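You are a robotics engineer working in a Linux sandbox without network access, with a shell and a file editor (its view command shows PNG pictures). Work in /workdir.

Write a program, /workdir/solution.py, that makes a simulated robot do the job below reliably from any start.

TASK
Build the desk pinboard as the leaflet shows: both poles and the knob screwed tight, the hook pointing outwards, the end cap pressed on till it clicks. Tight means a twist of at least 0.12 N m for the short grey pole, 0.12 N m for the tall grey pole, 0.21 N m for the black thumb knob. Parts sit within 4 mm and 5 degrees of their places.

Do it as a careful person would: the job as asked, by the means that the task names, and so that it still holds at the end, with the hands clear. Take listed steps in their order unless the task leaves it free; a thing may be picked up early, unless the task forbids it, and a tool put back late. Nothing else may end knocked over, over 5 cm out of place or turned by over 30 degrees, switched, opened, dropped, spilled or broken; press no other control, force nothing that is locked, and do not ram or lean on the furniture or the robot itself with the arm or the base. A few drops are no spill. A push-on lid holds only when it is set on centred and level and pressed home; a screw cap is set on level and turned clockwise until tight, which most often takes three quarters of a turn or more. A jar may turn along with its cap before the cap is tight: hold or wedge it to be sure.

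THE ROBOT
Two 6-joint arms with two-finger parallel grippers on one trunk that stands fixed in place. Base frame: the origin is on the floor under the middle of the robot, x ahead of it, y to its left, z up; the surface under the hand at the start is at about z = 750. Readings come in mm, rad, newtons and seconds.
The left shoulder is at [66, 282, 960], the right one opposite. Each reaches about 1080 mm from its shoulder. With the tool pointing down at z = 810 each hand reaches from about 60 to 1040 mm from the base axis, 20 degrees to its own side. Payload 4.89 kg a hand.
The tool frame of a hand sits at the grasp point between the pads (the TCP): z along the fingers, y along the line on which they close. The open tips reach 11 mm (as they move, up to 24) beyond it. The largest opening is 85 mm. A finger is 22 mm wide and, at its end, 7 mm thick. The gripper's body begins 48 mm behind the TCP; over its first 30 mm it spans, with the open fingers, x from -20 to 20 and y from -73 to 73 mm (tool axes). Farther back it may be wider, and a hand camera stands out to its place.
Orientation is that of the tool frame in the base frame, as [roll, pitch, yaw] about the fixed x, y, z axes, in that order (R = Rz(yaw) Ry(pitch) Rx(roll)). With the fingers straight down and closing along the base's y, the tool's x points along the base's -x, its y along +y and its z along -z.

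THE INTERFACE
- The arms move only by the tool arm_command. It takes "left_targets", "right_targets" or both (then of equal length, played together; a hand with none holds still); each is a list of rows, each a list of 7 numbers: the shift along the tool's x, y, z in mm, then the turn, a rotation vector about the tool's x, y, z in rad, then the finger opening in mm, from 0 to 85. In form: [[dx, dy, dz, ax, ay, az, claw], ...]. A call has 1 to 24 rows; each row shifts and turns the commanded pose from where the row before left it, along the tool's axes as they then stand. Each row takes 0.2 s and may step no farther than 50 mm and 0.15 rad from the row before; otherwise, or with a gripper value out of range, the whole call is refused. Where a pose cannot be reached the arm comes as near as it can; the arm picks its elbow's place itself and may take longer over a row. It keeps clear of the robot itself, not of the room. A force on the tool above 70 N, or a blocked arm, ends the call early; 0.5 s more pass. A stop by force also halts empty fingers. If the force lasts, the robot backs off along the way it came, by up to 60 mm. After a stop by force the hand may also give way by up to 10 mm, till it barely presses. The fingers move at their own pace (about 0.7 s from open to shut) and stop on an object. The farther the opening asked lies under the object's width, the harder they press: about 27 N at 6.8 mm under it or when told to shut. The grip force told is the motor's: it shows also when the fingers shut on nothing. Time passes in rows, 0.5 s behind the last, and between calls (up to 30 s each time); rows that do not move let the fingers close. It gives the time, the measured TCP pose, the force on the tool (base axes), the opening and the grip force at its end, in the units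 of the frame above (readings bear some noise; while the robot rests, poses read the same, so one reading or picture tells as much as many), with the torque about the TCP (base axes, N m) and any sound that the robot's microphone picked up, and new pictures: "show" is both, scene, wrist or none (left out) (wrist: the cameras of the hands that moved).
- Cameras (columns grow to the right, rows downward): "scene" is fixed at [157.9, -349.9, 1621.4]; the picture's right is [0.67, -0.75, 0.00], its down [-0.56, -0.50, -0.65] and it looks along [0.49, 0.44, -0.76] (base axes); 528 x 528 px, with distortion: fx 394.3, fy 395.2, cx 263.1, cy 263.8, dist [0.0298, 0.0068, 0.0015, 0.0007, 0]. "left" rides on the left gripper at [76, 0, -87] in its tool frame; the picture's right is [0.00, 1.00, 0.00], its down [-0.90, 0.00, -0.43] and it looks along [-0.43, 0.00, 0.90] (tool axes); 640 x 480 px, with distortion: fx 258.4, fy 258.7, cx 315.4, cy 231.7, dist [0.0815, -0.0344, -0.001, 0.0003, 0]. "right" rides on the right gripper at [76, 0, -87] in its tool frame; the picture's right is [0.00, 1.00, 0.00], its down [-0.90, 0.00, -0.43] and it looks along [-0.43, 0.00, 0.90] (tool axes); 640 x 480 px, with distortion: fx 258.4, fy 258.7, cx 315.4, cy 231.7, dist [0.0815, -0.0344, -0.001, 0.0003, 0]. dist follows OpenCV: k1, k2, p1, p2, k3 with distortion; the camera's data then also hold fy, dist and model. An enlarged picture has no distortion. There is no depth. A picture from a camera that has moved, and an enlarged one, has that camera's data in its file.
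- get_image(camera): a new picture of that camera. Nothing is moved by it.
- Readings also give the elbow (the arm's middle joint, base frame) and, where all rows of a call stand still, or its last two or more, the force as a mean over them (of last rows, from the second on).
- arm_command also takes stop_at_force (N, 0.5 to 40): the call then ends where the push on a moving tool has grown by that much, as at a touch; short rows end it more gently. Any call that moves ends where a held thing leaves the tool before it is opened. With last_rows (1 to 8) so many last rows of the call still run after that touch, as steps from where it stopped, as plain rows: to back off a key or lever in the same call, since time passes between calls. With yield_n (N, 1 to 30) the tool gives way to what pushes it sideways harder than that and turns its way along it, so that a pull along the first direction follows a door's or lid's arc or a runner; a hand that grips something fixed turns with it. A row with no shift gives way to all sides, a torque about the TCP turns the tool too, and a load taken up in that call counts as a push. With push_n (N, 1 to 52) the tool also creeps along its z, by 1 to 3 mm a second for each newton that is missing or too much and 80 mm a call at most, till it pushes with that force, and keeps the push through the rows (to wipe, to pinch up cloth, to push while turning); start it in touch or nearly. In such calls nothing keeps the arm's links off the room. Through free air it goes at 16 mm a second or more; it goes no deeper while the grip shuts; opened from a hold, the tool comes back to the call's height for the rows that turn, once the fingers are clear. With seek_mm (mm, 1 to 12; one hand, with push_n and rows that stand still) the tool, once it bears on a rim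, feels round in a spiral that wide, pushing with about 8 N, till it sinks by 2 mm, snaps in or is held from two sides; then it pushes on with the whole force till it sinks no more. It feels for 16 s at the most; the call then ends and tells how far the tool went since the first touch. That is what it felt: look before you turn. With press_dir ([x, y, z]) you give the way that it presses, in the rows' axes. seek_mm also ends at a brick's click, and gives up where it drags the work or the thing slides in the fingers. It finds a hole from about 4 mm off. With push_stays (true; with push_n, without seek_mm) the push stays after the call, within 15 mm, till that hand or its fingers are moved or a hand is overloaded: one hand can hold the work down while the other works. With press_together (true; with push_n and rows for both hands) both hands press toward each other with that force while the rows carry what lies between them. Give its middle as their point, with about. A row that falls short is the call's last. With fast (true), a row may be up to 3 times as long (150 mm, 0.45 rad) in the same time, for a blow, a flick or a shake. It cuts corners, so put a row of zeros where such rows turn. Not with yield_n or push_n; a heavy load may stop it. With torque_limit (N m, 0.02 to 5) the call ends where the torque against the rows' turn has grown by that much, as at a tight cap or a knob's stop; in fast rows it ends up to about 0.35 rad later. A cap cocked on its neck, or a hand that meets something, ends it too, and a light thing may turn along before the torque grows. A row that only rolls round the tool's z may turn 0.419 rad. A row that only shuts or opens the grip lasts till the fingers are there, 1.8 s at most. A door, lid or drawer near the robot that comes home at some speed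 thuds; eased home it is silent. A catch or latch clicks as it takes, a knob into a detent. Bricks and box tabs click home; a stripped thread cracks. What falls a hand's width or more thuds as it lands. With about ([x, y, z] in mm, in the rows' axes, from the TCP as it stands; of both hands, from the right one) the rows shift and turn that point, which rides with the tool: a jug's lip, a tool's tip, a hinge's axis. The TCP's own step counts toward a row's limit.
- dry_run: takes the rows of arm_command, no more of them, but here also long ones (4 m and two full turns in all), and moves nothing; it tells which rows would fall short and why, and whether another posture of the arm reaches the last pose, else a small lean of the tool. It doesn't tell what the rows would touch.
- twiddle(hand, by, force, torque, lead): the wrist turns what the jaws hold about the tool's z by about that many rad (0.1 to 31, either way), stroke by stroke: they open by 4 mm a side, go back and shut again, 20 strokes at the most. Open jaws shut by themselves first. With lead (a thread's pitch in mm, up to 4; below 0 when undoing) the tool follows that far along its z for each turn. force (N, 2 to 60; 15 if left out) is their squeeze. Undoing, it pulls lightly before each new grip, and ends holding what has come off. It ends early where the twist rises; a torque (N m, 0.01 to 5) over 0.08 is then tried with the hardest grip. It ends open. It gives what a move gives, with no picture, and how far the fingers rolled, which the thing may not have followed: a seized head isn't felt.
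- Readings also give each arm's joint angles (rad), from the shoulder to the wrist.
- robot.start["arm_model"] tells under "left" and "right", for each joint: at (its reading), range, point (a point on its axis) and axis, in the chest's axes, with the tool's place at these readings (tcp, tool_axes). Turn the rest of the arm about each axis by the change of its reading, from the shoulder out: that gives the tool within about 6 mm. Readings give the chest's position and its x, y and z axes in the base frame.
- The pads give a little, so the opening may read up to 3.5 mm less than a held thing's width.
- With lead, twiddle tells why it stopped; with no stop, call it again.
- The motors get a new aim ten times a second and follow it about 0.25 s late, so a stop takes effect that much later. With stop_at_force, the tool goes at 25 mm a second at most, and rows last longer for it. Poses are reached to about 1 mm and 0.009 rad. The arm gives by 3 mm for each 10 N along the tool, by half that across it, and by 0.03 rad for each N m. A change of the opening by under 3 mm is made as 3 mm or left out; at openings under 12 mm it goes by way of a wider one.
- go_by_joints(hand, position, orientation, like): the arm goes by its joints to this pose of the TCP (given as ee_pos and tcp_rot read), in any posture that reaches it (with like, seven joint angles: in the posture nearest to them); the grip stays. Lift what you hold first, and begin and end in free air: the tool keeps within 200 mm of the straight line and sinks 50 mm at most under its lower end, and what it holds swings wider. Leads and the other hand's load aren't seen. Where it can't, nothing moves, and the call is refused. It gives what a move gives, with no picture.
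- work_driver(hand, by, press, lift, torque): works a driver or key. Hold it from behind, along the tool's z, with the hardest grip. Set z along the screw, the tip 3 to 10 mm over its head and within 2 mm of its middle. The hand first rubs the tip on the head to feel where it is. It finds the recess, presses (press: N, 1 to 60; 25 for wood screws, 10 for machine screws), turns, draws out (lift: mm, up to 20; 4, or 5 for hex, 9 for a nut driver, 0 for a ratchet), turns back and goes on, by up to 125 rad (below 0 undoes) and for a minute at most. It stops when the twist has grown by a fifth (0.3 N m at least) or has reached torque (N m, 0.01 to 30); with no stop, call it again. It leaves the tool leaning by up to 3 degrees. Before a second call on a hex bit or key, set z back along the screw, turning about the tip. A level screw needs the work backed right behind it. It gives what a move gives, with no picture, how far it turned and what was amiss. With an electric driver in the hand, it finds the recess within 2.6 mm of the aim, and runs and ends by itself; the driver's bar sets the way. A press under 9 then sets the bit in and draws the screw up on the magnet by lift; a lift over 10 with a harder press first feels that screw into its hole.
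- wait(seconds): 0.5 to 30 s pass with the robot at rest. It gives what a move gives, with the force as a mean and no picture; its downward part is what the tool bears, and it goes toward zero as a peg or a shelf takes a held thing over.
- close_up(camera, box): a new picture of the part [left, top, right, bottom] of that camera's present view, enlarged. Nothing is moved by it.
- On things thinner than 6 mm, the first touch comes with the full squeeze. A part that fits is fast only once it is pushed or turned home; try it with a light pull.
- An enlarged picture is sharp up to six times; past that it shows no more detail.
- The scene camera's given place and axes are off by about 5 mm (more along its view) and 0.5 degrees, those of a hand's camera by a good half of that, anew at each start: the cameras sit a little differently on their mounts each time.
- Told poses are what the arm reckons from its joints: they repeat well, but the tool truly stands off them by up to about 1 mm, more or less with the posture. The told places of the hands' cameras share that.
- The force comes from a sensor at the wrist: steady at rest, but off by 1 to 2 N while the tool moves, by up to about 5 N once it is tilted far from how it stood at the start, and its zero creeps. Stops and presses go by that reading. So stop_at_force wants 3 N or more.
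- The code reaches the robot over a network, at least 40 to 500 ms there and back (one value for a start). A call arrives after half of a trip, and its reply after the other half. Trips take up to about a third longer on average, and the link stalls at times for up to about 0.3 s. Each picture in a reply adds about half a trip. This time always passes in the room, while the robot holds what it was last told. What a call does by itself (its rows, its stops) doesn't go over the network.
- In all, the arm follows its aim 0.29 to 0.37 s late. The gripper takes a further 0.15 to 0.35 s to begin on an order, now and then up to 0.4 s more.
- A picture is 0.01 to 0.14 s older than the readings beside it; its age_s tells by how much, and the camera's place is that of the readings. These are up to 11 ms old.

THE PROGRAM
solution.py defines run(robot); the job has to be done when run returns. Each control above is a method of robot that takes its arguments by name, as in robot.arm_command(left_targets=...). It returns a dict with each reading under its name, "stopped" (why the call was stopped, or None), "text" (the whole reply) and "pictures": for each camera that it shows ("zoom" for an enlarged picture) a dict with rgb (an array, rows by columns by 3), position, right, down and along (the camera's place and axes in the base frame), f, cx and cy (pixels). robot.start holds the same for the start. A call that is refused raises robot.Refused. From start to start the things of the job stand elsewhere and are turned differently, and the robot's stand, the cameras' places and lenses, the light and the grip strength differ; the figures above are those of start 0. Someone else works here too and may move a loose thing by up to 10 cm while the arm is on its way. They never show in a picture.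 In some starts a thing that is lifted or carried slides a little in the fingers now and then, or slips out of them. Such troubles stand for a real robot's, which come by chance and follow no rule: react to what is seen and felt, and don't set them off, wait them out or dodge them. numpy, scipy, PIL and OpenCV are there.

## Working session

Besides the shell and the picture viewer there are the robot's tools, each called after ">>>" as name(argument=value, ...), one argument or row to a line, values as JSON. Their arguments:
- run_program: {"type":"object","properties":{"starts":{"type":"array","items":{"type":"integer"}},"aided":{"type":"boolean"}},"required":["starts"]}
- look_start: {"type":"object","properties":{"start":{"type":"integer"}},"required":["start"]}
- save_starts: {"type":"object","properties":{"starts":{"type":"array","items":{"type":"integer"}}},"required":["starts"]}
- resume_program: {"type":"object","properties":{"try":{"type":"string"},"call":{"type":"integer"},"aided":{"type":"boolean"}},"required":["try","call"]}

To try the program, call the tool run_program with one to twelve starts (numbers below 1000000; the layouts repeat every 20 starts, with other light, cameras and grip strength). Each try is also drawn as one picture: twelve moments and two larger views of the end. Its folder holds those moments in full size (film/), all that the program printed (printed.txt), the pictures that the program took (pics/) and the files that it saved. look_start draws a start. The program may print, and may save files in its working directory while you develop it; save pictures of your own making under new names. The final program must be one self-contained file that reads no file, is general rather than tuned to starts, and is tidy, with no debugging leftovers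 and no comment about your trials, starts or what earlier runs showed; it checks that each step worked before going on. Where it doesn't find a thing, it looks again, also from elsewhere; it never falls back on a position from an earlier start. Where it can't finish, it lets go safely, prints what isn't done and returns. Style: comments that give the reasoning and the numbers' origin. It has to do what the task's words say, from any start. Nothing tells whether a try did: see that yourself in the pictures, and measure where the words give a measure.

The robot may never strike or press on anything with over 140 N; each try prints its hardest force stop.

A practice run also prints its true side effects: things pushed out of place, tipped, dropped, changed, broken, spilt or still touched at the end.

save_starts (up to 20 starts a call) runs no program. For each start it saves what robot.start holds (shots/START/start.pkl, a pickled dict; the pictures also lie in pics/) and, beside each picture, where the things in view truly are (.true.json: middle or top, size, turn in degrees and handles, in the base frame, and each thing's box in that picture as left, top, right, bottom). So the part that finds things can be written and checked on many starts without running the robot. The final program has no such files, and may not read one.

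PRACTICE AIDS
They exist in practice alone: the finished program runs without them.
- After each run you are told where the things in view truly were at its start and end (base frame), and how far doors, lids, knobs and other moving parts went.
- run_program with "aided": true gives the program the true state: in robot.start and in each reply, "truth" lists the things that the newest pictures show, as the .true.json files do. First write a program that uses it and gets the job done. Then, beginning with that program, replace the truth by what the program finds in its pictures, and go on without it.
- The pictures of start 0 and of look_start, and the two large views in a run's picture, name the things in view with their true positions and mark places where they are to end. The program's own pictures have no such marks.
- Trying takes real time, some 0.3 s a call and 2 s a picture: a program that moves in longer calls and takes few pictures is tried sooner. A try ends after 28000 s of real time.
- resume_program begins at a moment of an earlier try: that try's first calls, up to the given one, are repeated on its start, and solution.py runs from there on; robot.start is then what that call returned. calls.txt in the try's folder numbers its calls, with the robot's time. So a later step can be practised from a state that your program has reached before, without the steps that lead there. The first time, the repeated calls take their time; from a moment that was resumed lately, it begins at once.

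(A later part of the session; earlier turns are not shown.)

```bash
cd /workdir && cat src/25_kit.py src/30_fit.py
```

```text
class Thing:
    """Something on the desk; its pose is None till it has been found."""

    def __init__(self, name, solids, spins=1):
        self.name, self.solids, self.pose = name, solids, None
        self.hull = hull(solids)
        # The turns about its z that leave it looking the same.
        self.spins = [frame(axes=turn(z=2 * math.pi * k / spins)) for k in range(spins)]
        self.round = spins > 2

    @property
    def body(self):
        return self.pose, self.solids

    @property
    def middle(self):
        return apply(self.pose, (self.hull.low + self.hull.high) / 2)


# A way to hold a part: the pads close on `width` mm, about the upright line through (x, y),
# with their ends no lower than `floor`. At heading 0 they close along the part's y.
Hold = namedtuple("Hold", "x y floor width heading")


# A hole of a part: where it lies in the part, and how high over its place the part is when
# this hole meets the end of its pole or stud.
Gate = namedtuple("Gate", "point height")


class Part(Thing):
    """place: its origin on the pinboard. twist: what the task calls tight, in N m.
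    proud: how high over its place it may come to rest before it is screwed or pressed home."""

    def __init__(self, name, solids, place, gates, holds, spins=24, twist=0.0, proud=0.0):
        super().__init__(name, solids, spins)
        self.place, self.holds, self.twist, self.proud = frame(place), holds, twist, proud
        self.gates = gates if isinstance(gates, list) else [Gate((0, 0, 0), gates)]
        self.fits = self.spins if self.round else self.spins[:1]


def kit():
    """The parts in the leaflet's order."""
    half, quarter = math.pi, math.pi / 2
    hook_holds = [Hold(0, 0, 2.5, 27, side + off) for side in (0, half) for off in (0, -0.35, 0.35)]
    hook_holds += [Hold(-23.1, 0, 2.5, 73.2, side) for side in (quarter, -quarter)]
    rings = [Gate((STUD, 0, 0), 187.5), Gate((-STUD, 0, 0), 145),
             Gate((STUD, 0, 102), 85.5), Gate((-STUD, 0, 102), 43)]
    return [
        Part("ledge", LEDGE, (0, 0, 14), [Gate((-STUD, 0, 0), 17)],
             [Hold(0, -39, 6, 48, 0), Hold(30, -39, 6, 48, half)], 1),
        Part("short pole", SHORT_POLE, (-STUD, 0, 18), 13, [Hold(0, 0, 115, 16, 0)], twist=0.12, proud=7),
        Part("tall pole", TALL_POLE, (STUD, 0, 18), 13, [Hold(0, 0, 158, 16, 0)], twist=0.12, proud=7),
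        Part("panel", PANEL, (0, 0, 18), rings, [Hold(-30, 0, 88, 12, side) for side in (0, half)], 2),
        Part("spacer", SPACER, (STUD, 0, 138), 67.5, [Hold(0, 0, 20, 24, 0)]),
        Part("hook", HOOK, (-STUD, 0, 138), 25, hook_holds, 1),
        Part("end cap", CAP, (-STUD, 0, 153), 10, [Hold(0, 0, 3, 24, 0)], proud=6),
        Part("shelf", SHELF, (STUD, 0, 183), 22.5, [Hold(0, 0, 10, 30, 0)]),
        Part("knob", KNOB, (STUD, 0, 206), 13.5, [Hold(0, 0, 4, 31, 0)], twist=0.21, proud=7),
        Part("cup", CUP, (-88, -41, 18), 10, [Hold(0, 0, 34, 40, 0)]),
    ]


def grip_pose(hold, lean):
    """The tool's pose in the part's frame; it leans about the line on which the pads close."""
    axes = turn(z=hold.heading) @ DOWN @ turn(y=lean)
    tip = tip_reach(hold.width)
    # A leaning pad is shifted toward its low corner, so that it still covers a low part.
    on_line = np.array([-8 * math.sin(lean), 0, tip - 6])
    low_corner = np.array([-11 * np.sign(math.sin(lean)), 0, tip])
    return frame((*(np.array([hold.x, hold.y]) - (axes @ on_line)[:2]),
                  hold.floor - (axes @ low_corner)[2]), axes)

# ======================================================================================
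# Pictures, and fitting a thing's edges to them
# ======================================================================================

def camera_pose(picture):
    axes = np.array([picture["right"], picture["down"], picture["along"]]).T
    return frame(picture["position"], Rotation.from_matrix(axes).as_matrix())


class View:
    """An enlarged picture (these have no distortion) and the place of its camera."""

    def __init__(self, picture, mount, screens=()):
        self.rgb = np.asarray(picture["rgb"])
        self.f, self.centre = picture["f"], np.array([picture["cx"], picture["cy"]])
        self.told = camera_pose(picture)
        self.pose = self.told @ mount
        self.screens = list(screens)   # bodies that may be in the way, such as the fingers
        self._slopes = {}

    @property
    def eye(self):
        return self.pose[:3, 3]

    def behind(self, bodies):
        """The same view, with these bodies in the way as well."""
        view = copy(self)
        view.screens = self.screens + bodies
        return view

    def project(self, points):
        local = (points - self.eye) @ self.pose[:3, :3]
        return self.f * local[..., :2] / np.maximum(local[..., 2:], 1.0) + self.centre

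    def shows(self, points, margin=4):
        pixels = self.project(points)
        size = np.array(self.rgb.shape[1::-1])
        inside = ((pixels > margin) & (pixels < size - 1 - margin)).all(-1)
        return inside & ~hidden(points, self.eye, self.screens)

    def scale(self, point):
        """Pixels to the mm at this point."""
        return self.f / max((point - self.eye) @ self.pose[:3, 2], 20.0)

    def edge_strength(self, pixels, normals, blur):
        """The colour step across edges with these normals, along one row of pixels each."""
        if blur not in self._slopes:
            smooth = cv2.GaussianBlur(self.rgb.astype(np.float32), (0, 0), blur)
            gain = 2.5 * math.hypot(blur, 1) / 8   # so that a clean step reads as its height
            self._slopes[blur] = [smooth] + [cv2.Sobel(smooth, -1, *axis, scale=gain)
                                             for axis in ((1, 0), (0, 1))]
        level, dx, dy = (sample(image, pixels) for image in self._slopes[blur])
        nx, ny = normals[:, 0, None, None], normals[:, 1, None, None]
        across, along = (np.sqrt((slope ** 2).mean(-1))
                         for slope in (dx * nx + dy * ny, dy * nx - dx * ny))
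        # As a share of the brightness there, an edge is as strong in the shade as in the light.
        return np.maximum(across - along, 0) / (level.mean((1, 2))[:, None] + 20)


def sample(image, pixels):
    pixels = pixels.astype(np.float32)
    return cv2.remap(image, pixels[..., 0], pixels[..., 1], cv2.INTER_LINEAR,
                     borderMode=cv2.BORDER_REPLICATE)


class Edges:
    """The points on a thing's edges that one view should show, for a guess of its pose."""

    def __init__(self, view, solids, pose, spacing=5):
        self.view = view
        self.scale = view.scale(apply(pose, (solids[0].low + solids[0].high) / 2))
        eye = apply(inverse(pose), view.eye)
        pieces = [piece for solid in solids if solid.edges
                  for piece in solid.outline(eye, max(spacing / self.scale, 0.7))]
        local, ways = (np.vstack(column) for column in zip(*pieces))
        seen = ~hidden(local, eye, [(np.eye(4), solids)]) & view.shows(apply(pose, local))
        self.local = local[seen]
        self.pixels = view.project(apply(pose, self.local))
        ways = view.project(apply(pose, self.local + 0.1 * ways[seen])) - self.pixels
        self.normals = unit(ways[:, ::-1] * [1, -1] + 1e-12)

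    def __len__(self):
        return len(self.local)

    def slopes(self, pose_of, values):
        """How far each point moves across its edge, in pixels, for each of the values."""
        columns = []
        for step in 1e-4 * np.eye(len(values)):
            moved = self.view.project(apply(pose_of(values + step), self.local))
            columns.append(((moved - self.pixels) * self.normals).sum(-1) / 1e-4)
        return np.array(columns).T

    def profile(self, reach, blur):
        """Edge strength along each point's normal, and the offsets that it was read at."""
        offsets = np.arange(-math.ceil(reach) - 1, math.ceil(reach) + 1.1, 0.5)
        pixels = self.pixels[:, None] + offsets[:, None] * self.normals[:, None]
        return self.view.edge_strength(pixels, self.normals, blur), offsets

    def match(self, reach):
        """The offset to the likeliest edge within reach pixels, and a weight for it."""
        strength, offsets = self.profile(reach, 1.2)
        before, here, after = strength[:, :-2], strength[:, 1:-1], strength[:, 2:]
        peaks = np.where((here >= before) & (here > after), clear_edge(here), 0)
        best = (peaks * np.exp(-(offsets[1:-1] / reach) ** 2)).argmax(1)
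        a, b, c, weight = (m[np.arange(len(self)), best] for m in (before, here, after, peaks))
        return offsets[best + 1] + 0.25 * (c - a) / np.maximum(2 * b - a - c, 1e-6), weight


def clear_edge(strength):
    """0 for grain (steps of 1 or 2 %), toward 1 for a clear edge (from about 10 %)."""
    return strength ** 2 / (strength ** 2 + 0.05 ** 2)


Fit = namedtuple("Fit", "pose support count")


def fit(solids, guess, views, spread, about=None):
    """Move a thing from the guess till its edges lie on those in the views.

    spread: how far off the guess may be, in three shifts and three turns along the axes
    of the frame `about` (the room's axes at the thing's origin if left out). The result's
    support is the share of the `count` edge points in view that found an edge.
    """
    about = frame(guess[:3, 3]) if about is None else about
    spread = np.array(spread, float)
    free = np.eye(6)[spread > 0] * spread
    rest = inverse(about) @ guess

    def pose_of(values):
        return about @ twist(values @ free) @ rest

    def edges_at(values, spacing=5):
        found = (Edges(view, solids, pose_of(values), spacing) for view in views)
        return [edges for edges in found if len(edges) > 3]

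    values = np.zeros(len(free))
    for share in (1, 0.25):   # the search is linear, so it is made again round its first result
        values = values + share * coarse_search(
            edges_at(values, 8), lambda step: pose_of(values + share * step), len(free))
    for reach_mm, reach_px in ((1.5, 4), (1.0, 3), (0.6, 2.5), (0.4, 2), (0.4, 2)):
        normal, pull = np.eye(len(free)), -values
        for edges in edges_at(values):
            reach = max(reach_mm * edges.scale, reach_px)
            offset, weight = edges.match(reach)
            slopes = edges.slopes(pose_of, values)
            # Neighbouring points share their errors, so each counts as good to 3 pixels.
            weight = weight / (1 + (2 * offset / reach) ** 2) / 3 ** 2
            normal += slopes.T @ (slopes * weight[:, None])
            pull += slopes.T @ (offset * weight)
        values = values + np.linalg.solve(normal, pull)
    hits = []
    for edges in edges_at(values):
        tolerance = max(0.5 * edges.scale, 1.5)
        offset, weight = edges.match(tolerance)
        hits.extend(weight * (np.abs(offset) < tolerance))
    return Fit(pose_of(values), float(np.mean(hits)) if hits else 0.0, len(hits))


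def coarse_search(all_edges, pose_of, size):
    """Try many poses within the spread, so that no edge locks on to its neighbour."""
    values = np.zeros(size)
    tables = []
    for edges in all_edges:
        slopes = edges.slopes(pose_of, values)
        reach = min(np.abs(slopes).sum(1).max(), 150)
        blur = float(np.clip(round(0.5 * edges.scale), 1.2, 3))
        strength, offsets = edges.profile(reach, blur)
        tables.append((slopes, clear_edge(strength), offsets))
    if not tables:
        return values
    random = np.random.default_rng(0)
    trials = np.vstack([values, random.uniform(-1, 1, (3000, size)), random.normal(0, 0.25, (1000, size))])
    for scatter in (0.2, 0.1, 0.05, 0.025, 0):
        score = 0
        for slopes, clear, offsets in tables:
            index = np.rint((trials @ slopes.T - offsets[0]) * 2).astype(int)
            score = score + clear[np.arange(len(clear)), np.clip(index, 0, len(offsets) - 1)].sum(1)
        best = trials[np.argsort(-score * (1 - 0.03 * (trials ** 2).mean(1)))[:50]]
        trials = np.vstack([best, (best + random.normal(0, scatter, (25, 50, size))).reshape(-1, size)])
    return best[0]


def calibrate(solids, pose, views, mount):
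    """Find how a hand's camera truly sits, from views of one thing at several wrist turns.

    Turning the wrist swings the camera round the tool's true axis, which shows where that
    axis lies in the camera's frame; the thing's known size gives the distance. Returns the
    mount's correction, the thing's pose and the remaining error in pixels.
    """
    # The mount is off by about 3 mm and 0.3 degrees; the arm's reckoning tilts the desk a bit.
    spread = np.array([3, 3, 3, 0.006, 0.006, 0.006, 10, 10, 0.01, 0.002, 0.002, 0.05])
    matches = []
    for view in views:
        own = fit(solids, pose, [view], (8, 8, 3, 0.004, 0.004, 0.03))
        edges = Edges(view, solids, own.pose)
        offset, weight = edges.match(2.5)
        matches.append((view, edges, edges.pixels + offset[:, None] * edges.normals, weight))

    def poses_of(values):
        step = values * spread
        return twist(step[:6]), frame(pose[:3, 3]) @ twist(step[6:]) @ frame(axes=pose[:3, :3])

    def errors(values):
        correction, thing = poses_of(values)
        result = []
        for view, edges, found, _ in matches:
            view.pose = view.told @ mount @ correction
            result.append(((view.project(apply(thing, edges.local)) - found) * edges.normals).sum(1))
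        return np.concatenate(result)

    values, weight = np.zeros(12), np.concatenate([match[3] for match in matches])
    for tolerance in (20, 5, 1, 1, 1):
        error = errors(values)
        slopes = np.array([errors(values + step) - error for step in 1e-4 * np.eye(12)]).T / 1e-4
        weighted = slopes.T * weight / (1 + (error / tolerance) ** 2) / 3 ** 2
        values -= np.linalg.solve(weighted @ slopes + np.eye(12), weighted @ error + values)
    error = np.abs(errors(values))
    correction, thing = poses_of(values)
    return mount @ correction, thing, float(np.median(error[weight > 0.5]))
```

```bash
cd /workdir && cat src/40_arm.py src/50_plan.py
```

```text
# ======================================================================================
# An arm, its gripper and its camera
# ======================================================================================

# Lengths from robot.start["arm_model"]: the upper arm, the forearm, the link between the
# last two wrist joints, the TCP's distance from them, and how far the tool runs inward of
# the plane in which the arm bends.
UPPER_ARM, FOREARM, WRIST_LINK, TOOL, OFFSET = 425.0, 392.0, 100.0, 242.0, 134.0
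REACH = UPPER_ARM + FOREARM - 10   # never quite stretched
TRUNK = 200.0                      # the wrist stays this far ahead of the robot's middle
ROLL_LIMIT = 2.98                  # the last joint ends at 3.05


class Setback(Exception):
    """A step did not work; it may be tried again."""


class Arm:
    def __init__(self, robot, hand):
        self.robot, self.hand = robot, hand
        self.side = 1 if hand == "left" else -1
        self.root = np.add(robot.start["chest position"], robot.start["arm_model"][hand]["point"][0])
        self.read(robot.start)
        self.aim, self.opening = self.pose, 85.0
        self.lens = robot.start["pictures"][hand]
        self.camera = inverse(self.pose) @ camera_pose(self.lens)   # in the tool's frame, as told
        self.mount = np.eye(4)                                      # its correction
        self.touching = False
        self.part, self.in_hand, self.held = None, None, None       # what it holds, how, how wide

    # ---- geometry ----

    def wrist(self, place, axis):
        """For a tool at this place along this axis: the wrist's middle, the way in which
        the arm reaches out, the way to its left, and the way of the wrist's link."""
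        middle = place - TOOL * axis
        x, y = (middle - self.root)[:2]
        bearing = math.atan2(y, x) + self.side * math.asin(min(OFFSET / math.hypot(x, y), 1))
        ahead = np.array([math.cos(bearing), math.sin(bearing), 0])
        left = np.cross(UP, ahead)
        return middle, ahead, left, unit(np.cross(axis, left))

    def roll(self, pose):
        """The last joint's angle."""
        link = self.wrist(pose[:3, 3], pose[:3, 2])[3]
        return math.atan2(link @ pose[:3, 1], -link @ pose[:3, 0])

    def rolled(self, place, axis, roll):
        """The tool's pose at this place, along this axis, with the last joint at this angle."""
        link = self.wrist(place, axis)[3]
        return frame(place, np.array([-link, np.cross(link, axis), axis]).T @ turn(z=roll))

    def balls(self, pose):
        """Centres and radii of balls that fill the arm's links; None if out of reach."""
        middle, ahead, left, link = self.wrist(pose[:3, 3], pose[:3, 2])
        inward, bend = -self.side * left, middle - WRIST_LINK * link
        out, up = (bend - self.root) @ ahead, (bend - self.root) @ UP
        span = math.hypot(out, up)
        if not 250 < span < REACH or min(bend[0], middle[0]) < TRUNK or abs(self.roll(pose)) > ROLL_LIMIT:
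            return None
        rise = math.atan2(up, out) + math.acos((UPPER_ARM ** 2 + span ** 2 - FOREARM ** 2)
                                               / (2 * UPPER_ARM * span))
        elbow = self.root + UPPER_ARM * (math.cos(rise) * ahead + math.sin(rise) * UP)
        # The radii are the housings' as pictures show them, and 8 mm to spare.
        links = [(self.root + 138 * inward, elbow + 138 * inward, 66),
                 (elbow + 138 * inward, elbow + 7 * inward, 66),
                 (elbow + 7 * inward, bend - 127 * inward, 50),
                 (bend - 150 * inward, bend, 48),
                 (bend - 20 * link, middle, 48),
                 (middle - 20 * pose[:3, 2], middle + 60 * pose[:3, 2], 48)]
        pieces = [np.linspace([*a, r], [*b, r], int(np.linalg.norm(b - a) / 25) + 2) for a, b, r in links]
        return np.vstack(pieces)[:, :3], np.vstack(pieces)[:, 3]

    def bodies(self, pose, spare=0.0):
        """The arm with its tool at this pose, as the other arm has to mind it."""
        links = self.balls(pose)
        return ([(pose, gripper(self.width) + [CAMERA_HOUSING])]
                + ([(np.eye(4), [Balls(links[0], links[1] + spare)])] if links else []))

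    def facing(self, point, bearing, dip, distance):
        """The tool's pose from which the camera sees the point 8 degrees off the fingers' way,
        in the middle of the field that they leave free."""
        eye = point - distance * (turn(z=bearing) @ turn(y=dip))[:, 0]
        axes = turn(z=bearing) @ turn(y=dip + 0.14 - math.pi / 2) @ DOWN
        return frame(eye - axes @ self.camera[:3, 3], axes)

    # ---- moving ----

    def read(self, reply):
        angles = reply[self.hand + "_tcp_rot"]
        self.pose = frame(reply[self.hand + "_ee_pos"], Rotation.from_euler("xyz", angles).as_matrix())
        self.width = reply[self.hand + "_gripper_width"]
        self.force = np.array(reply[self.hand + "_ft_force"])
        self.reply = reply

    def rows(self, poses):
        """The command that leads the aim through the poses."""
        rows = []
        for pose in poses:
            step, self.aim = inverse(self.aim) @ pose, pose
            rows.append([*map(float, [*step[:3, 3], *rotvec(step[:3, :3]), self.opening])])
        return {self.hand + "_targets": rows}

    def follow(self, poses, **options):
        """Play one row for each pose; returns why the arm stopped early, or None."""
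        for first in range(0, len(poses), 24):
            self.read(self.robot.arm_command(**self.rows(poses[first:first + 24]), **options))
            stopped = self.reply["stopped"]
            miss = self.pose[:3, 3] - self.aim[:3, 3]
            if stopped and "on the row's line" in stopped:   # a touch, always on an upright way
                self.aim = raised(self.aim, miss[2])
            elif stopped or "push_n" in options:
                self.aim = self.pose
            elif np.linalg.norm(miss) > 8:
                self.aim, stopped = self.pose, "it fell short"
            elif not options and not self.touching:
                self.resync(miss)
            if stopped:
                return stopped
        return None

    def resync(self, miss):
        """Keep self.aim on the robot's own aim, from which the rows count.

        The arm stands up to 0.45 mm (each way) and 0.005 rad off its aim; more is drift.
        """
        self.aim = shifted(self.aim, miss * (1 if np.linalg.norm(miss) > 1 else 0.2))
        if np.linalg.norm(rotvec(self.aim[:3, :3].T @ self.pose[:3, :3])) > 0.011:
            self.aim = frame(self.aim[:3, 3], self.pose[:3, :3])

    def move(self, pose, step=30, **options):
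        return self.follow(between(self.aim, pose, step) + [pose], **options)

    def lift(self, by, step=15):
        return self.move(raised(self.aim, by), step)

    def feel_down(self, by, step=2.5, force=6):
        """Go down till something is touched; short rows keep the touch gentle."""
        return self.move(raised(self.aim, -by), step, stop_at_force=force)

    def height(self, goal):
        """How far the held part is aimed over this goal."""
        return (self.aim @ self.in_hand - goal)[2, 3]

    def weigh(self):
        """The mean force and torque on the tool while it rests."""
        self.read(self.robot.wait(seconds=0.5))
        return np.array([self.force, self.reply[self.hand + "_ft_torque"]])

    def grip(self, opening):
        self.opening = min(opening, 85.0)
        self.follow([self.aim] * 3)

    def check_hold(self):
        if self.part and abs(self.width - self.held) > 2:
            raise Setback(f"the {self.part.name} has slipped out of its grip")

    # ---- looking ----

    def look(self, points, margin=12):
        """An enlarged picture that frames the points, as far as the camera sees them."""
        local = apply(inverse(self.pose @ self.camera), points)
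        slopes = local[:, :2] / np.maximum(local[:, 2:], 20)
        # The lens's first term of distortion is all that matters for framing.
        slopes *= 1 + self.lens["dist"][0] * np.minimum((slopes ** 2).sum(1, keepdims=True), 1)
        size = np.array(self.lens["rgb"].shape[1::-1])
        pixels = np.clip(self.lens["f"] * slopes + [self.lens["cx"], self.lens["cy"]], 0, size)
        low, high = pixels.min(0) - margin, pixels.max(0) + margin
        box = size * np.clip(((high - low) / size).max(), 1 / 6, 1)   # sharp up to six times
        corner = np.clip((low + high - box) / 2, 0, size - box)
        reply = self.robot.close_up(camera=self.hand, box=[*map(round, [*corner, *(corner + box)])])
        return View(reply["pictures"]["zoom"], self.mount, [(self.pose, gripper(self.width))])


def between(start, end, step):
    """Poses on the straight way, at most step mm and 0.14 rad (a row's limit is 0.15) apart."""
    shift, swing = end[:3, 3] - start[:3, 3], rotvec(start[:3, :3].T @ end[:3, :3])
    count = math.ceil(max(np.linalg.norm(shift) / step, np.linalg.norm(swing) / 0.14, 1e-3))
    return [frame(start[:3, 3] + share * shift, start[:3, :3] @ turn(*(share * swing)))
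            for share in np.arange(1, count + 1) / count]

# ======================================================================================
# Planning: grips, routes and viewpoints that keep the whole arm clear of the room
# ======================================================================================

@lru_cache(None)
def hand_balls(opening):
    """Points on the hand, and the room that each wants: 0.5 mm at the tips, more further up."""
    solids = gripper(opening) + [CAMERA_HOUSING]
    points = np.vstack([solid.skin(7 if solid.high[2] > -10 else 13) for solid in solids])
    return points, 0.5 + 0.04 * (tip_reach(opening) - points[:, 2])


def clearance(arm, pose, opening, bodies, within, load=None):
    """The gaps between the bodies and the arm, with a load's points in the tool's frame."""
    links = arm.balls(pose)
    if links is None:
        return np.array([-np.inf])
    points, radii = hand_balls(round(opening))
    if load is not None:
        points, radii = np.vstack([points, load]), np.r_[radii, np.zeros(len(load))]
    return gaps(np.vstack([apply(pose, points), links[0]]), np.r_[radii, links[1]], bodies, within)


def crowding(arm, poses, opening, bodies, load=None):
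    """0 where all the poses leave 12 mm of room, up to 1 for each tight spot, inf at a touch."""
    worst = 0.0
    for pose in poses:
        room = clearance(arm, pose, opening, bodies, 12.0, load)
        if room.min() < 0:
            return math.inf
        worst = max(worst, ((1 - room / 12) ** 2).sum())
    return worst


def cheapest(options, extra_cost, limit=math.inf):
    """Of (cost, option) pairs, the one with the least cost once the dear extra is added."""
    best = (limit, None)
    for cost, option in sorted(options, key=lambda pair: pair[0]):
        if cost >= best[0]:
            break
        cost += extra_cost(option)
        if cost < best[0]:
            best = (cost, option)
    return best


def strain(arm, pose):
    """A cost for awkward poses: the tool far from upright, rolled far, or on the other side."""
    slant = math.acos(np.clip(-pose[2, 2], -1, 1))
    if slant > 1.0 or arm.balls(pose) is None:
        return math.inf
    return 0.6 * slant + 0.1 * abs(arm.roll(pose)) + np.linalg.norm(pose[:3, 3] - arm.root) / 2000


def best_spin(arm, spins, at, grip, lift, opening, bodies, limit=math.inf):
    """The cost and the pose of a part at `at`, turned as suits the hand that comes down on it."""
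    options = [(strain(arm, at @ spin @ grip), at @ spin) for spin in spins]
    heights = np.linspace(0, lift, int(lift / 40) + 2)
    return cheapest(options, lambda pose: crowding(
        arm, [raised(pose @ grip, height) for height in heights], opening, bodies), limit)


def pulled_in(arm, pose):
    """The pose, drawn toward the shoulder till the arm reaches it."""
    for _ in range(30):
        if arm.balls(pose) is not None:
            break
        pose = shifted(pose, 10 * unit((arm.root - pose[:3, 3]) * [1, 1, 0]))
    return pose


def way_through(arm, stops, step):
    """Poses from stop to stop; the last joint turns evenly, so it never runs into its end."""
    poses = [stops[0]]
    for start, end in zip(stops, stops[1:]):
        rolls = arm.roll(start), arm.roll(end)
        count = int(abs(rolls[1] - rolls[0]) / 0.8) + 1
        for share in np.arange(1, count + 1) / count:
            mix = start + share * (end - start)
            poses += between(poses[-1], arm.rolled(mix[:3, 3], unit(mix[:3, 2]),
                                                   np.interp(share, (0, 1), rolls)), step)
    return poses[1:]


def route(arm, start, goal, bodies, load=None):
    """Stops on a way to the goal: straight if there is 25 mm of room, else up and over."""
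    def room_at(pose):
        return clearance(arm, pose, arm.opening, bodies, 25.0, load).min()

    def shortfall(poses):
        """How much room is missing; near its ends a way cannot have more than they have."""
        worst = 0.0
        for pose in poses:
            wanted = min([25.0] + [room + 0.15 * np.linalg.norm((pose - end)[:3, 3]) - 2
                                   for end, room in ends])
            room = room_at(pose)
            if room < min(wanted, 2):
                return math.inf
            worst = max(worst, wanted - room)
        return 30 * worst

    ends = [(pose, room_at(pose)) for pose in (start, goal)]
    options = [[start, goal]]
    for rise, pull in product(range(0, 321, 40), (0, 120)):
        level = max(start[2, 3], goal[2, 3]) + rise
        first, last = (pulled_in(arm, raised(pose, level - pose[2, 3])) for pose in (start, goal))
        half_way = way_through(arm, [first, last], 40)
        middle = half_way[len(half_way) // 2]
        toward_home = unit(np.array([350, 150 * arm.side, level]) - middle[:3, 3])
        options.append([start, first, shifted(middle, pull * toward_home), last, goal])
    lengths = [np.linalg.norm(np.diff(np.array(stops)[:, :3, 3], axis=0), axis=1).sum()
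               for stops in options]
    _, stops = cheapest(zip(lengths, options), lambda stops: shortfall(way_through(arm, stops, 20)))
    return stops
```

```bash
cd /workdir && cat src/60_job.py src/65_fork.py
```

```text
# ======================================================================================
# The desk as the robot knows it, and moving about in it
# ======================================================================================

HOVER = 55.0   # lifts a pole out of its block, and brings the finger tips over any part
SIGHT = 25.0   # a part waits so high over a rim: clear of the stud, and with the rim in view


class Desk:
    def __init__(self, robot):
        self.robot = robot
        self.arms = [Arm(robot, "left"), Arm(robot, "right")]
        self.base, self.parts = Thing("base", BASE), kit()
        self.others, self.walls = [], []
        self.built = []     # the parts that are on the pinboard
        self.refused = []   # places that an arm would not go to

    def bodies(self, *without):
        for arm in self.arms:
            if arm.part:
                arm.part.pose = arm.pose @ arm.in_hand
        return [thing.body for thing in [self.base] + self.parts + self.others
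                if thing.pose is not None and thing not in without]

    def obstacles(self, arm, *without):
        other = self.other(arm)
        return self.bodies(arm.part, *without) + self.walls + other.bodies(other.aim, 10)

    def other(self, arm):
        return self.arms[arm is self.arms[0]]

    def goal(self, part):
        return self.base.pose @ part.place

    def move_board(self, pose):
        change = pose @ inverse(self.base.pose)
        for thing in [self.base] + self.built:
            thing.pose = change @ thing.pose

    # ---- moving ----

    def home(self, arm):
        """Where an arm waits: high, short of the desk, with its camera on the desk's middle."""
        return frame((400, 370 * arm.side, 1200), turn(z=-0.85 * arm.side) @ turn(y=-0.45) @ DOWN)

    def way(self, arm, start, goal):
        """The stops on a clear way, by way of the arm's home if need be; None if there is none."""
        bodies, home = self.obstacles(arm), self.home(arm)
        load = apply(arm.in_hand, skin(arm.part.solids, 12)) if arm.part else None
        stops = route(arm, start, goal, bodies, load)
        if stops is None:
            there, back = route(arm, start, home, bodies, load), route(arm, home, goal, bodies, load)
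            stops = there and back and there + back[1:]
        return stops

    def go(self, arm, goal):
        if np.linalg.norm((goal - arm.aim)[:3] * [50, 50, 50, 1]) < 3:
            return
        stops = self.way(arm, arm.aim, goal)
        if stops is None:
            raise Setback(f"the {arm.hand} arm has no clear way")
        stopped = arm.follow(way_through(arm, stops, 25 if arm.part else 40) + [goal])
        arm.check_hold()
        if stopped:
            self.refused.append(goal[:3, 3])
            raise Setback(f"the {arm.hand} arm stopped on its way: {stopped}")

    def park(self, arm):
        self.go(arm, self.home(arm))

    def travel(self, arm, goal, opening=None):
        """Go there with the other arm out of the way, and with the fingers no wider than need be."""
        self.park(self.other(arm))
        if opening is not None and opening < arm.opening:
            arm.grip(opening)
        self.go(arm, goal)
        if opening is not None and opening > arm.opening:
            arm.grip(opening)

    # ---- measuring ----

    def view(self, arm, points):
        view = arm.look(points)
        view.screens += self.other(arm).bodies(self.other(arm).pose)
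        return view

    def fit(self, solids, guess, views, subjects, spread, about=None):
        """Fit the subjects' solids to views in which all other things may hide something."""
        return fit(solids, guess, [view.behind(self.bodies(*subjects)) for view in views], spread, about)

    def measure(self, arm, thing, guess, spread):
        view = self.view(arm, apply(guess, thing.hull.skin(40)))
        return self.fit(thing.solids, guess, [view], [thing], spread)

    def measure_loose(self, arm, part):
        """Look whether a loose part is still where it was, and exactly where."""
        lean = 0.03 if part.solids in (SHORT_POLE, TALL_POLE, PANEL) else 0
        found = self.measure(arm, part, part.pose, (6, 6, 1, lean, lean, 0 if part.round else 0.04))
        if found.support < 0.55:
            return False
        part.pose = found.pose
        return True

    def lookouts(self, arm, rim, subjects, keep_clear=()):
        """Two poses from which this arm's camera sees a rim well, from different sides."""
        points = rim + np.array(list(product((-9, 9), (-9, 9), (2, SIGHT))))
        other = self.other(arm)
        screens = self.bodies(*subjects) + other.bodies(other.aim)
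        bodies = self.obstacles(arm) + list(keep_clear)
        options = []
        for bearing, dip, distance in product(np.radians(range(-135, 136, 15)), (0.5, 0.75, 1.05),
                                              (260, 340, 450, 600)):
            pose = arm.facing(points.mean(0), bearing, dip, distance)
            cost = 0.3 * strain(arm, pose) + 0.5 * dip + distance / 900
            if (cost < math.inf and clearance(arm, pose, arm.opening, bodies, 40.0).min() >= 30
                    and all(np.linalg.norm(pose[:3, 3] - place) > 60 for place in self.refused)):
                eye = (pose @ arm.camera)[:3, 3]
                options.append((cost + 4 * hidden(points, eye, screens).mean(), unit(rim - eye), pose))
        while len(options) > 1:
            pair = min(combinations(options, 2), key=lambda pair: (
                pair[0][0] + pair[1][0] + 2 * (pair[0][1] @ pair[1][1]) ** 2))
            poses = sorted((option[2] for option in pair), key=lambda pose: np.linalg.norm(pose - arm.aim))
            barred = next((end for start, end in zip([arm.aim] + poses, poses)
                           if self.way(arm, start, end) is None), None)
            if barred is None:
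                return poses
            options = [option for option in options if option[2] is not barred]
        raise Setback("there is no room to look")

    def landmarks(self, part):
        """What the part goes on to, and its solids in the pinboard's frame."""
        marks = [other for other in self.built if other is not part and (
            other.solids is LEDGE if part.solids is CUP else other.solids in (SHORT_POLE, TALL_POLE))]
        solids = [moved(solid, mark.place[:3, 3]) for mark in marks for solid in mark.solids]
        return (marks, solids) if part.solids is CUP else ([self.base] + marks, BASE + solids)

    def see_board(self, arm, part, rim):
        """A close view of a rim, and the change that puts the board in it where it is known to be."""
        marks, solids = self.landmarks(part)
        views = [self.view(arm, points) for points in
                 (apply(self.base.pose, hull(solids).skin(40)), rim + Box(*[(-35, 35)] * 3).skin(70))]
        found = self.fit(solids, self.base.pose, views, marks, (5, 5, 3, 0.004, 0.004, 0.02), frame(rim))
        if found.support < 0.45:
            raise Setback("the base is not where it was")
        return views[1], self.base.pose @ inverse(found.pose)

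    def sight(self, witness, part, rim, lookouts, spread, about):
        """Measure a part against a rim on the board, from both lookouts.

        Both are seen in the same pictures, so the errors of arms and cameras cancel.
        """
        views, holder = [], self.other(witness)
        # In a grip the panel is as much thinner, rings and all, as the fingers have closed.
        squash = np.diag([1, min(holder.width / 12, 1) if holder.part and part.solids is PANEL else 1, 1, 1])
        for pose in sorted(lookouts, key=lambda pose: np.linalg.norm(pose - witness.aim)):
            self.go(witness, pose)
            close, correction = self.see_board(witness, part, rim)
            for view in (close, self.view(witness, apply(part.pose, part.hull.skin(40)))):
                view.pose = correction @ view.pose
                views.append(view)
        found = self.fit(part.solids, part.pose @ squash, views, [part], spread, about)
        if found.support < 0.45:
            raise Setback(f"the {part.name} is not seen where it should be")
        return found.pose @ inverse(squash)


class Fork:
    """Lowers the panel on to the poles without squeezing it.

    A grip squashes the felt panel, rings and all, and then they don't go over the poles.
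    So the other hand's open fingers carry it from below, like a fork, while the hand that
    brought it only keeps it upright. Its own weight takes it down, so nothing can be forced.
    """

    def __init__(self, desk, guide, goal):
        self.desk, self.guide, self.arm, self.panel = desk, guide, desk.other(guide), guide.part
        self.goal = goal
        self.shift = np.zeros(3)   # of both hands, in the pinboard's frame
        self.height = self.panel.gates[0].height - 1
        self.top = None            # the guide's pose, if the panel were at its place

    def pose(self, height):
        """The fork under the panel at this height. It comes from the robot's side, and tips
        as it sinks, to keep its camera off the desk."""
        ahead = self.goal[:3, 1] * np.sign(self.goal[0, 1])
        pitch = np.interp(height, (40, 75, 150), (0.7, 0.45, 0.1))
        axes = turn(z=math.atan2(ahead[1], ahead[0])) @ turn(y=pitch - math.pi / 2) @ DOWN
        # The panel's near edge lies on the fingers' sides, 15 mm from their tips.
        edge = apply(self.goal, (-6, 0, height)) - 5 * ahead
        return frame(edge - axes @ [-11, 0, tip_reach(85) - 15], axes)

    def ride(self, height, step=3.0, wiggle=0.0):
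        """Take both hands to this height. The wiggle goes to and fro, since a circling
        one would walk the panel round the first pole."""
        beats = [(1, 0), (1, 0), (-1, 0), (-1, 0), (0, 0), (0, 1), (0, 1), (0, -1), (0, -1), (0, 0)]
        heights = np.linspace(self.height, height, math.ceil(abs(height - self.height) / step) + 2)[1:]
        shifts = [self.shift + [*(wiggle * np.array(beats[k % 10])), 0] for k in range(len(heights) - 1)]
        rows = [(self.goal[:3, :3] @ shift, h) for shift, h in zip(shifts + [self.shift], heights)]
        for first in range(0, len(rows), 24):
            chunk = rows[first:first + 24]
            reply = self.desk.robot.arm_command(
                **self.guide.rows([shifted(self.top, shift + h * UP) for shift, h in chunk]),
                **self.arm.rows([shifted(self.pose(h), shift) for shift, h in chunk]), stop_at_force=15)
            for arm in (self.guide, self.arm):
                arm.read(reply)
                if reply["stopped"]:
                    arm.aim = arm.pose
            if reply["stopped"]:
                raise Setback("a hand met something while lowering the panel")
        self.height = height

    def rings(self, spread):
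        """Where the fork's camera sees the two lower rings, from where they should be."""
        desk, guess = self.desk, raised(self.goal, self.height)
        view = desk.view(self.arm, apply(guess, self.panel.hull.skin(40)))
        self.panel.pose = guess
        marks, solids = desk.landmarks(self.panel)
        board = desk.fit(solids, desk.base.pose, [view], marks, (3, 3, 2, 0, 0, 0.004), guess)
        view.pose = desk.base.pose @ inverse(board.pose) @ view.pose
        found = desk.fit(PANEL, guess, [view], [self.panel], spread, guess @ frame((STUD, 0, 0)))
        rings = np.array([(STUD, 0, 0), (-STUD, 0, 0)])
        return apply(inverse(guess) @ found.pose, rings) - rings, found.support

    def lower(self):
        guide, arm, gates = self.guide, self.arm, self.panel.gates
        guide.feel_down(guide.height(self.goal) - self.height - 2.5)
        guide.check_hold()
        arm.grip(85)
        under = raised(self.pose(self.height), -12)
        self.desk.go(arm, under @ frame((0, 0, -45)))
        arm.touching = True
        arm.move(under, 10)
        arm.move(self.pose(self.height), 3)
        guide.grip(12.5)
        guide.part, self.top = None, raised(guide.aim, -self.height)
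        for gate in gates:
            for wiggle in (0.5, 1.0, 1.5, 2.0, 2.5):
                self.ride(min(gate.height + 4, gates[0].height - 1 + 5 * (wiggle > 0.5)))
                for _ in range(3 if gate is gates[1] else 0):
                    (_, off), support = self.rings((0.6, 0.6, 2, 0.02, 0.01, 0.05))
                    if support < 0.6 or abs(off[1]) < 1:
                        break
                    self.shift[1] -= np.clip(0.55 * off[1], -3, 3)
                    self.ride(self.height)
                self.ride(max(gate.height - 10, 38), 0.5, wiggle)
                off, support = self.rings((1, 1, 9, 0.01, 0.05, 0.01))
                if support > 0.6 and off[:, 2].max() < 3.5:
                    break
            else:
                raise Setback("a ring of the panel does not go over its pole")
        # The fork can't go lower than the tray. A touch of the pads (about 1.5 N) takes over.
        guide.grip(16)
        guide.grip(11.2)
        arm.move(arm.aim @ frame((0, 0, -60)), 5)
        guide.feel_down(self.height + 3)
        guide.grip(24)
        guide.touching = arm.touching = False
        self.panel.pose = self.goal
        self.desk.built.append(self.panel)
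```

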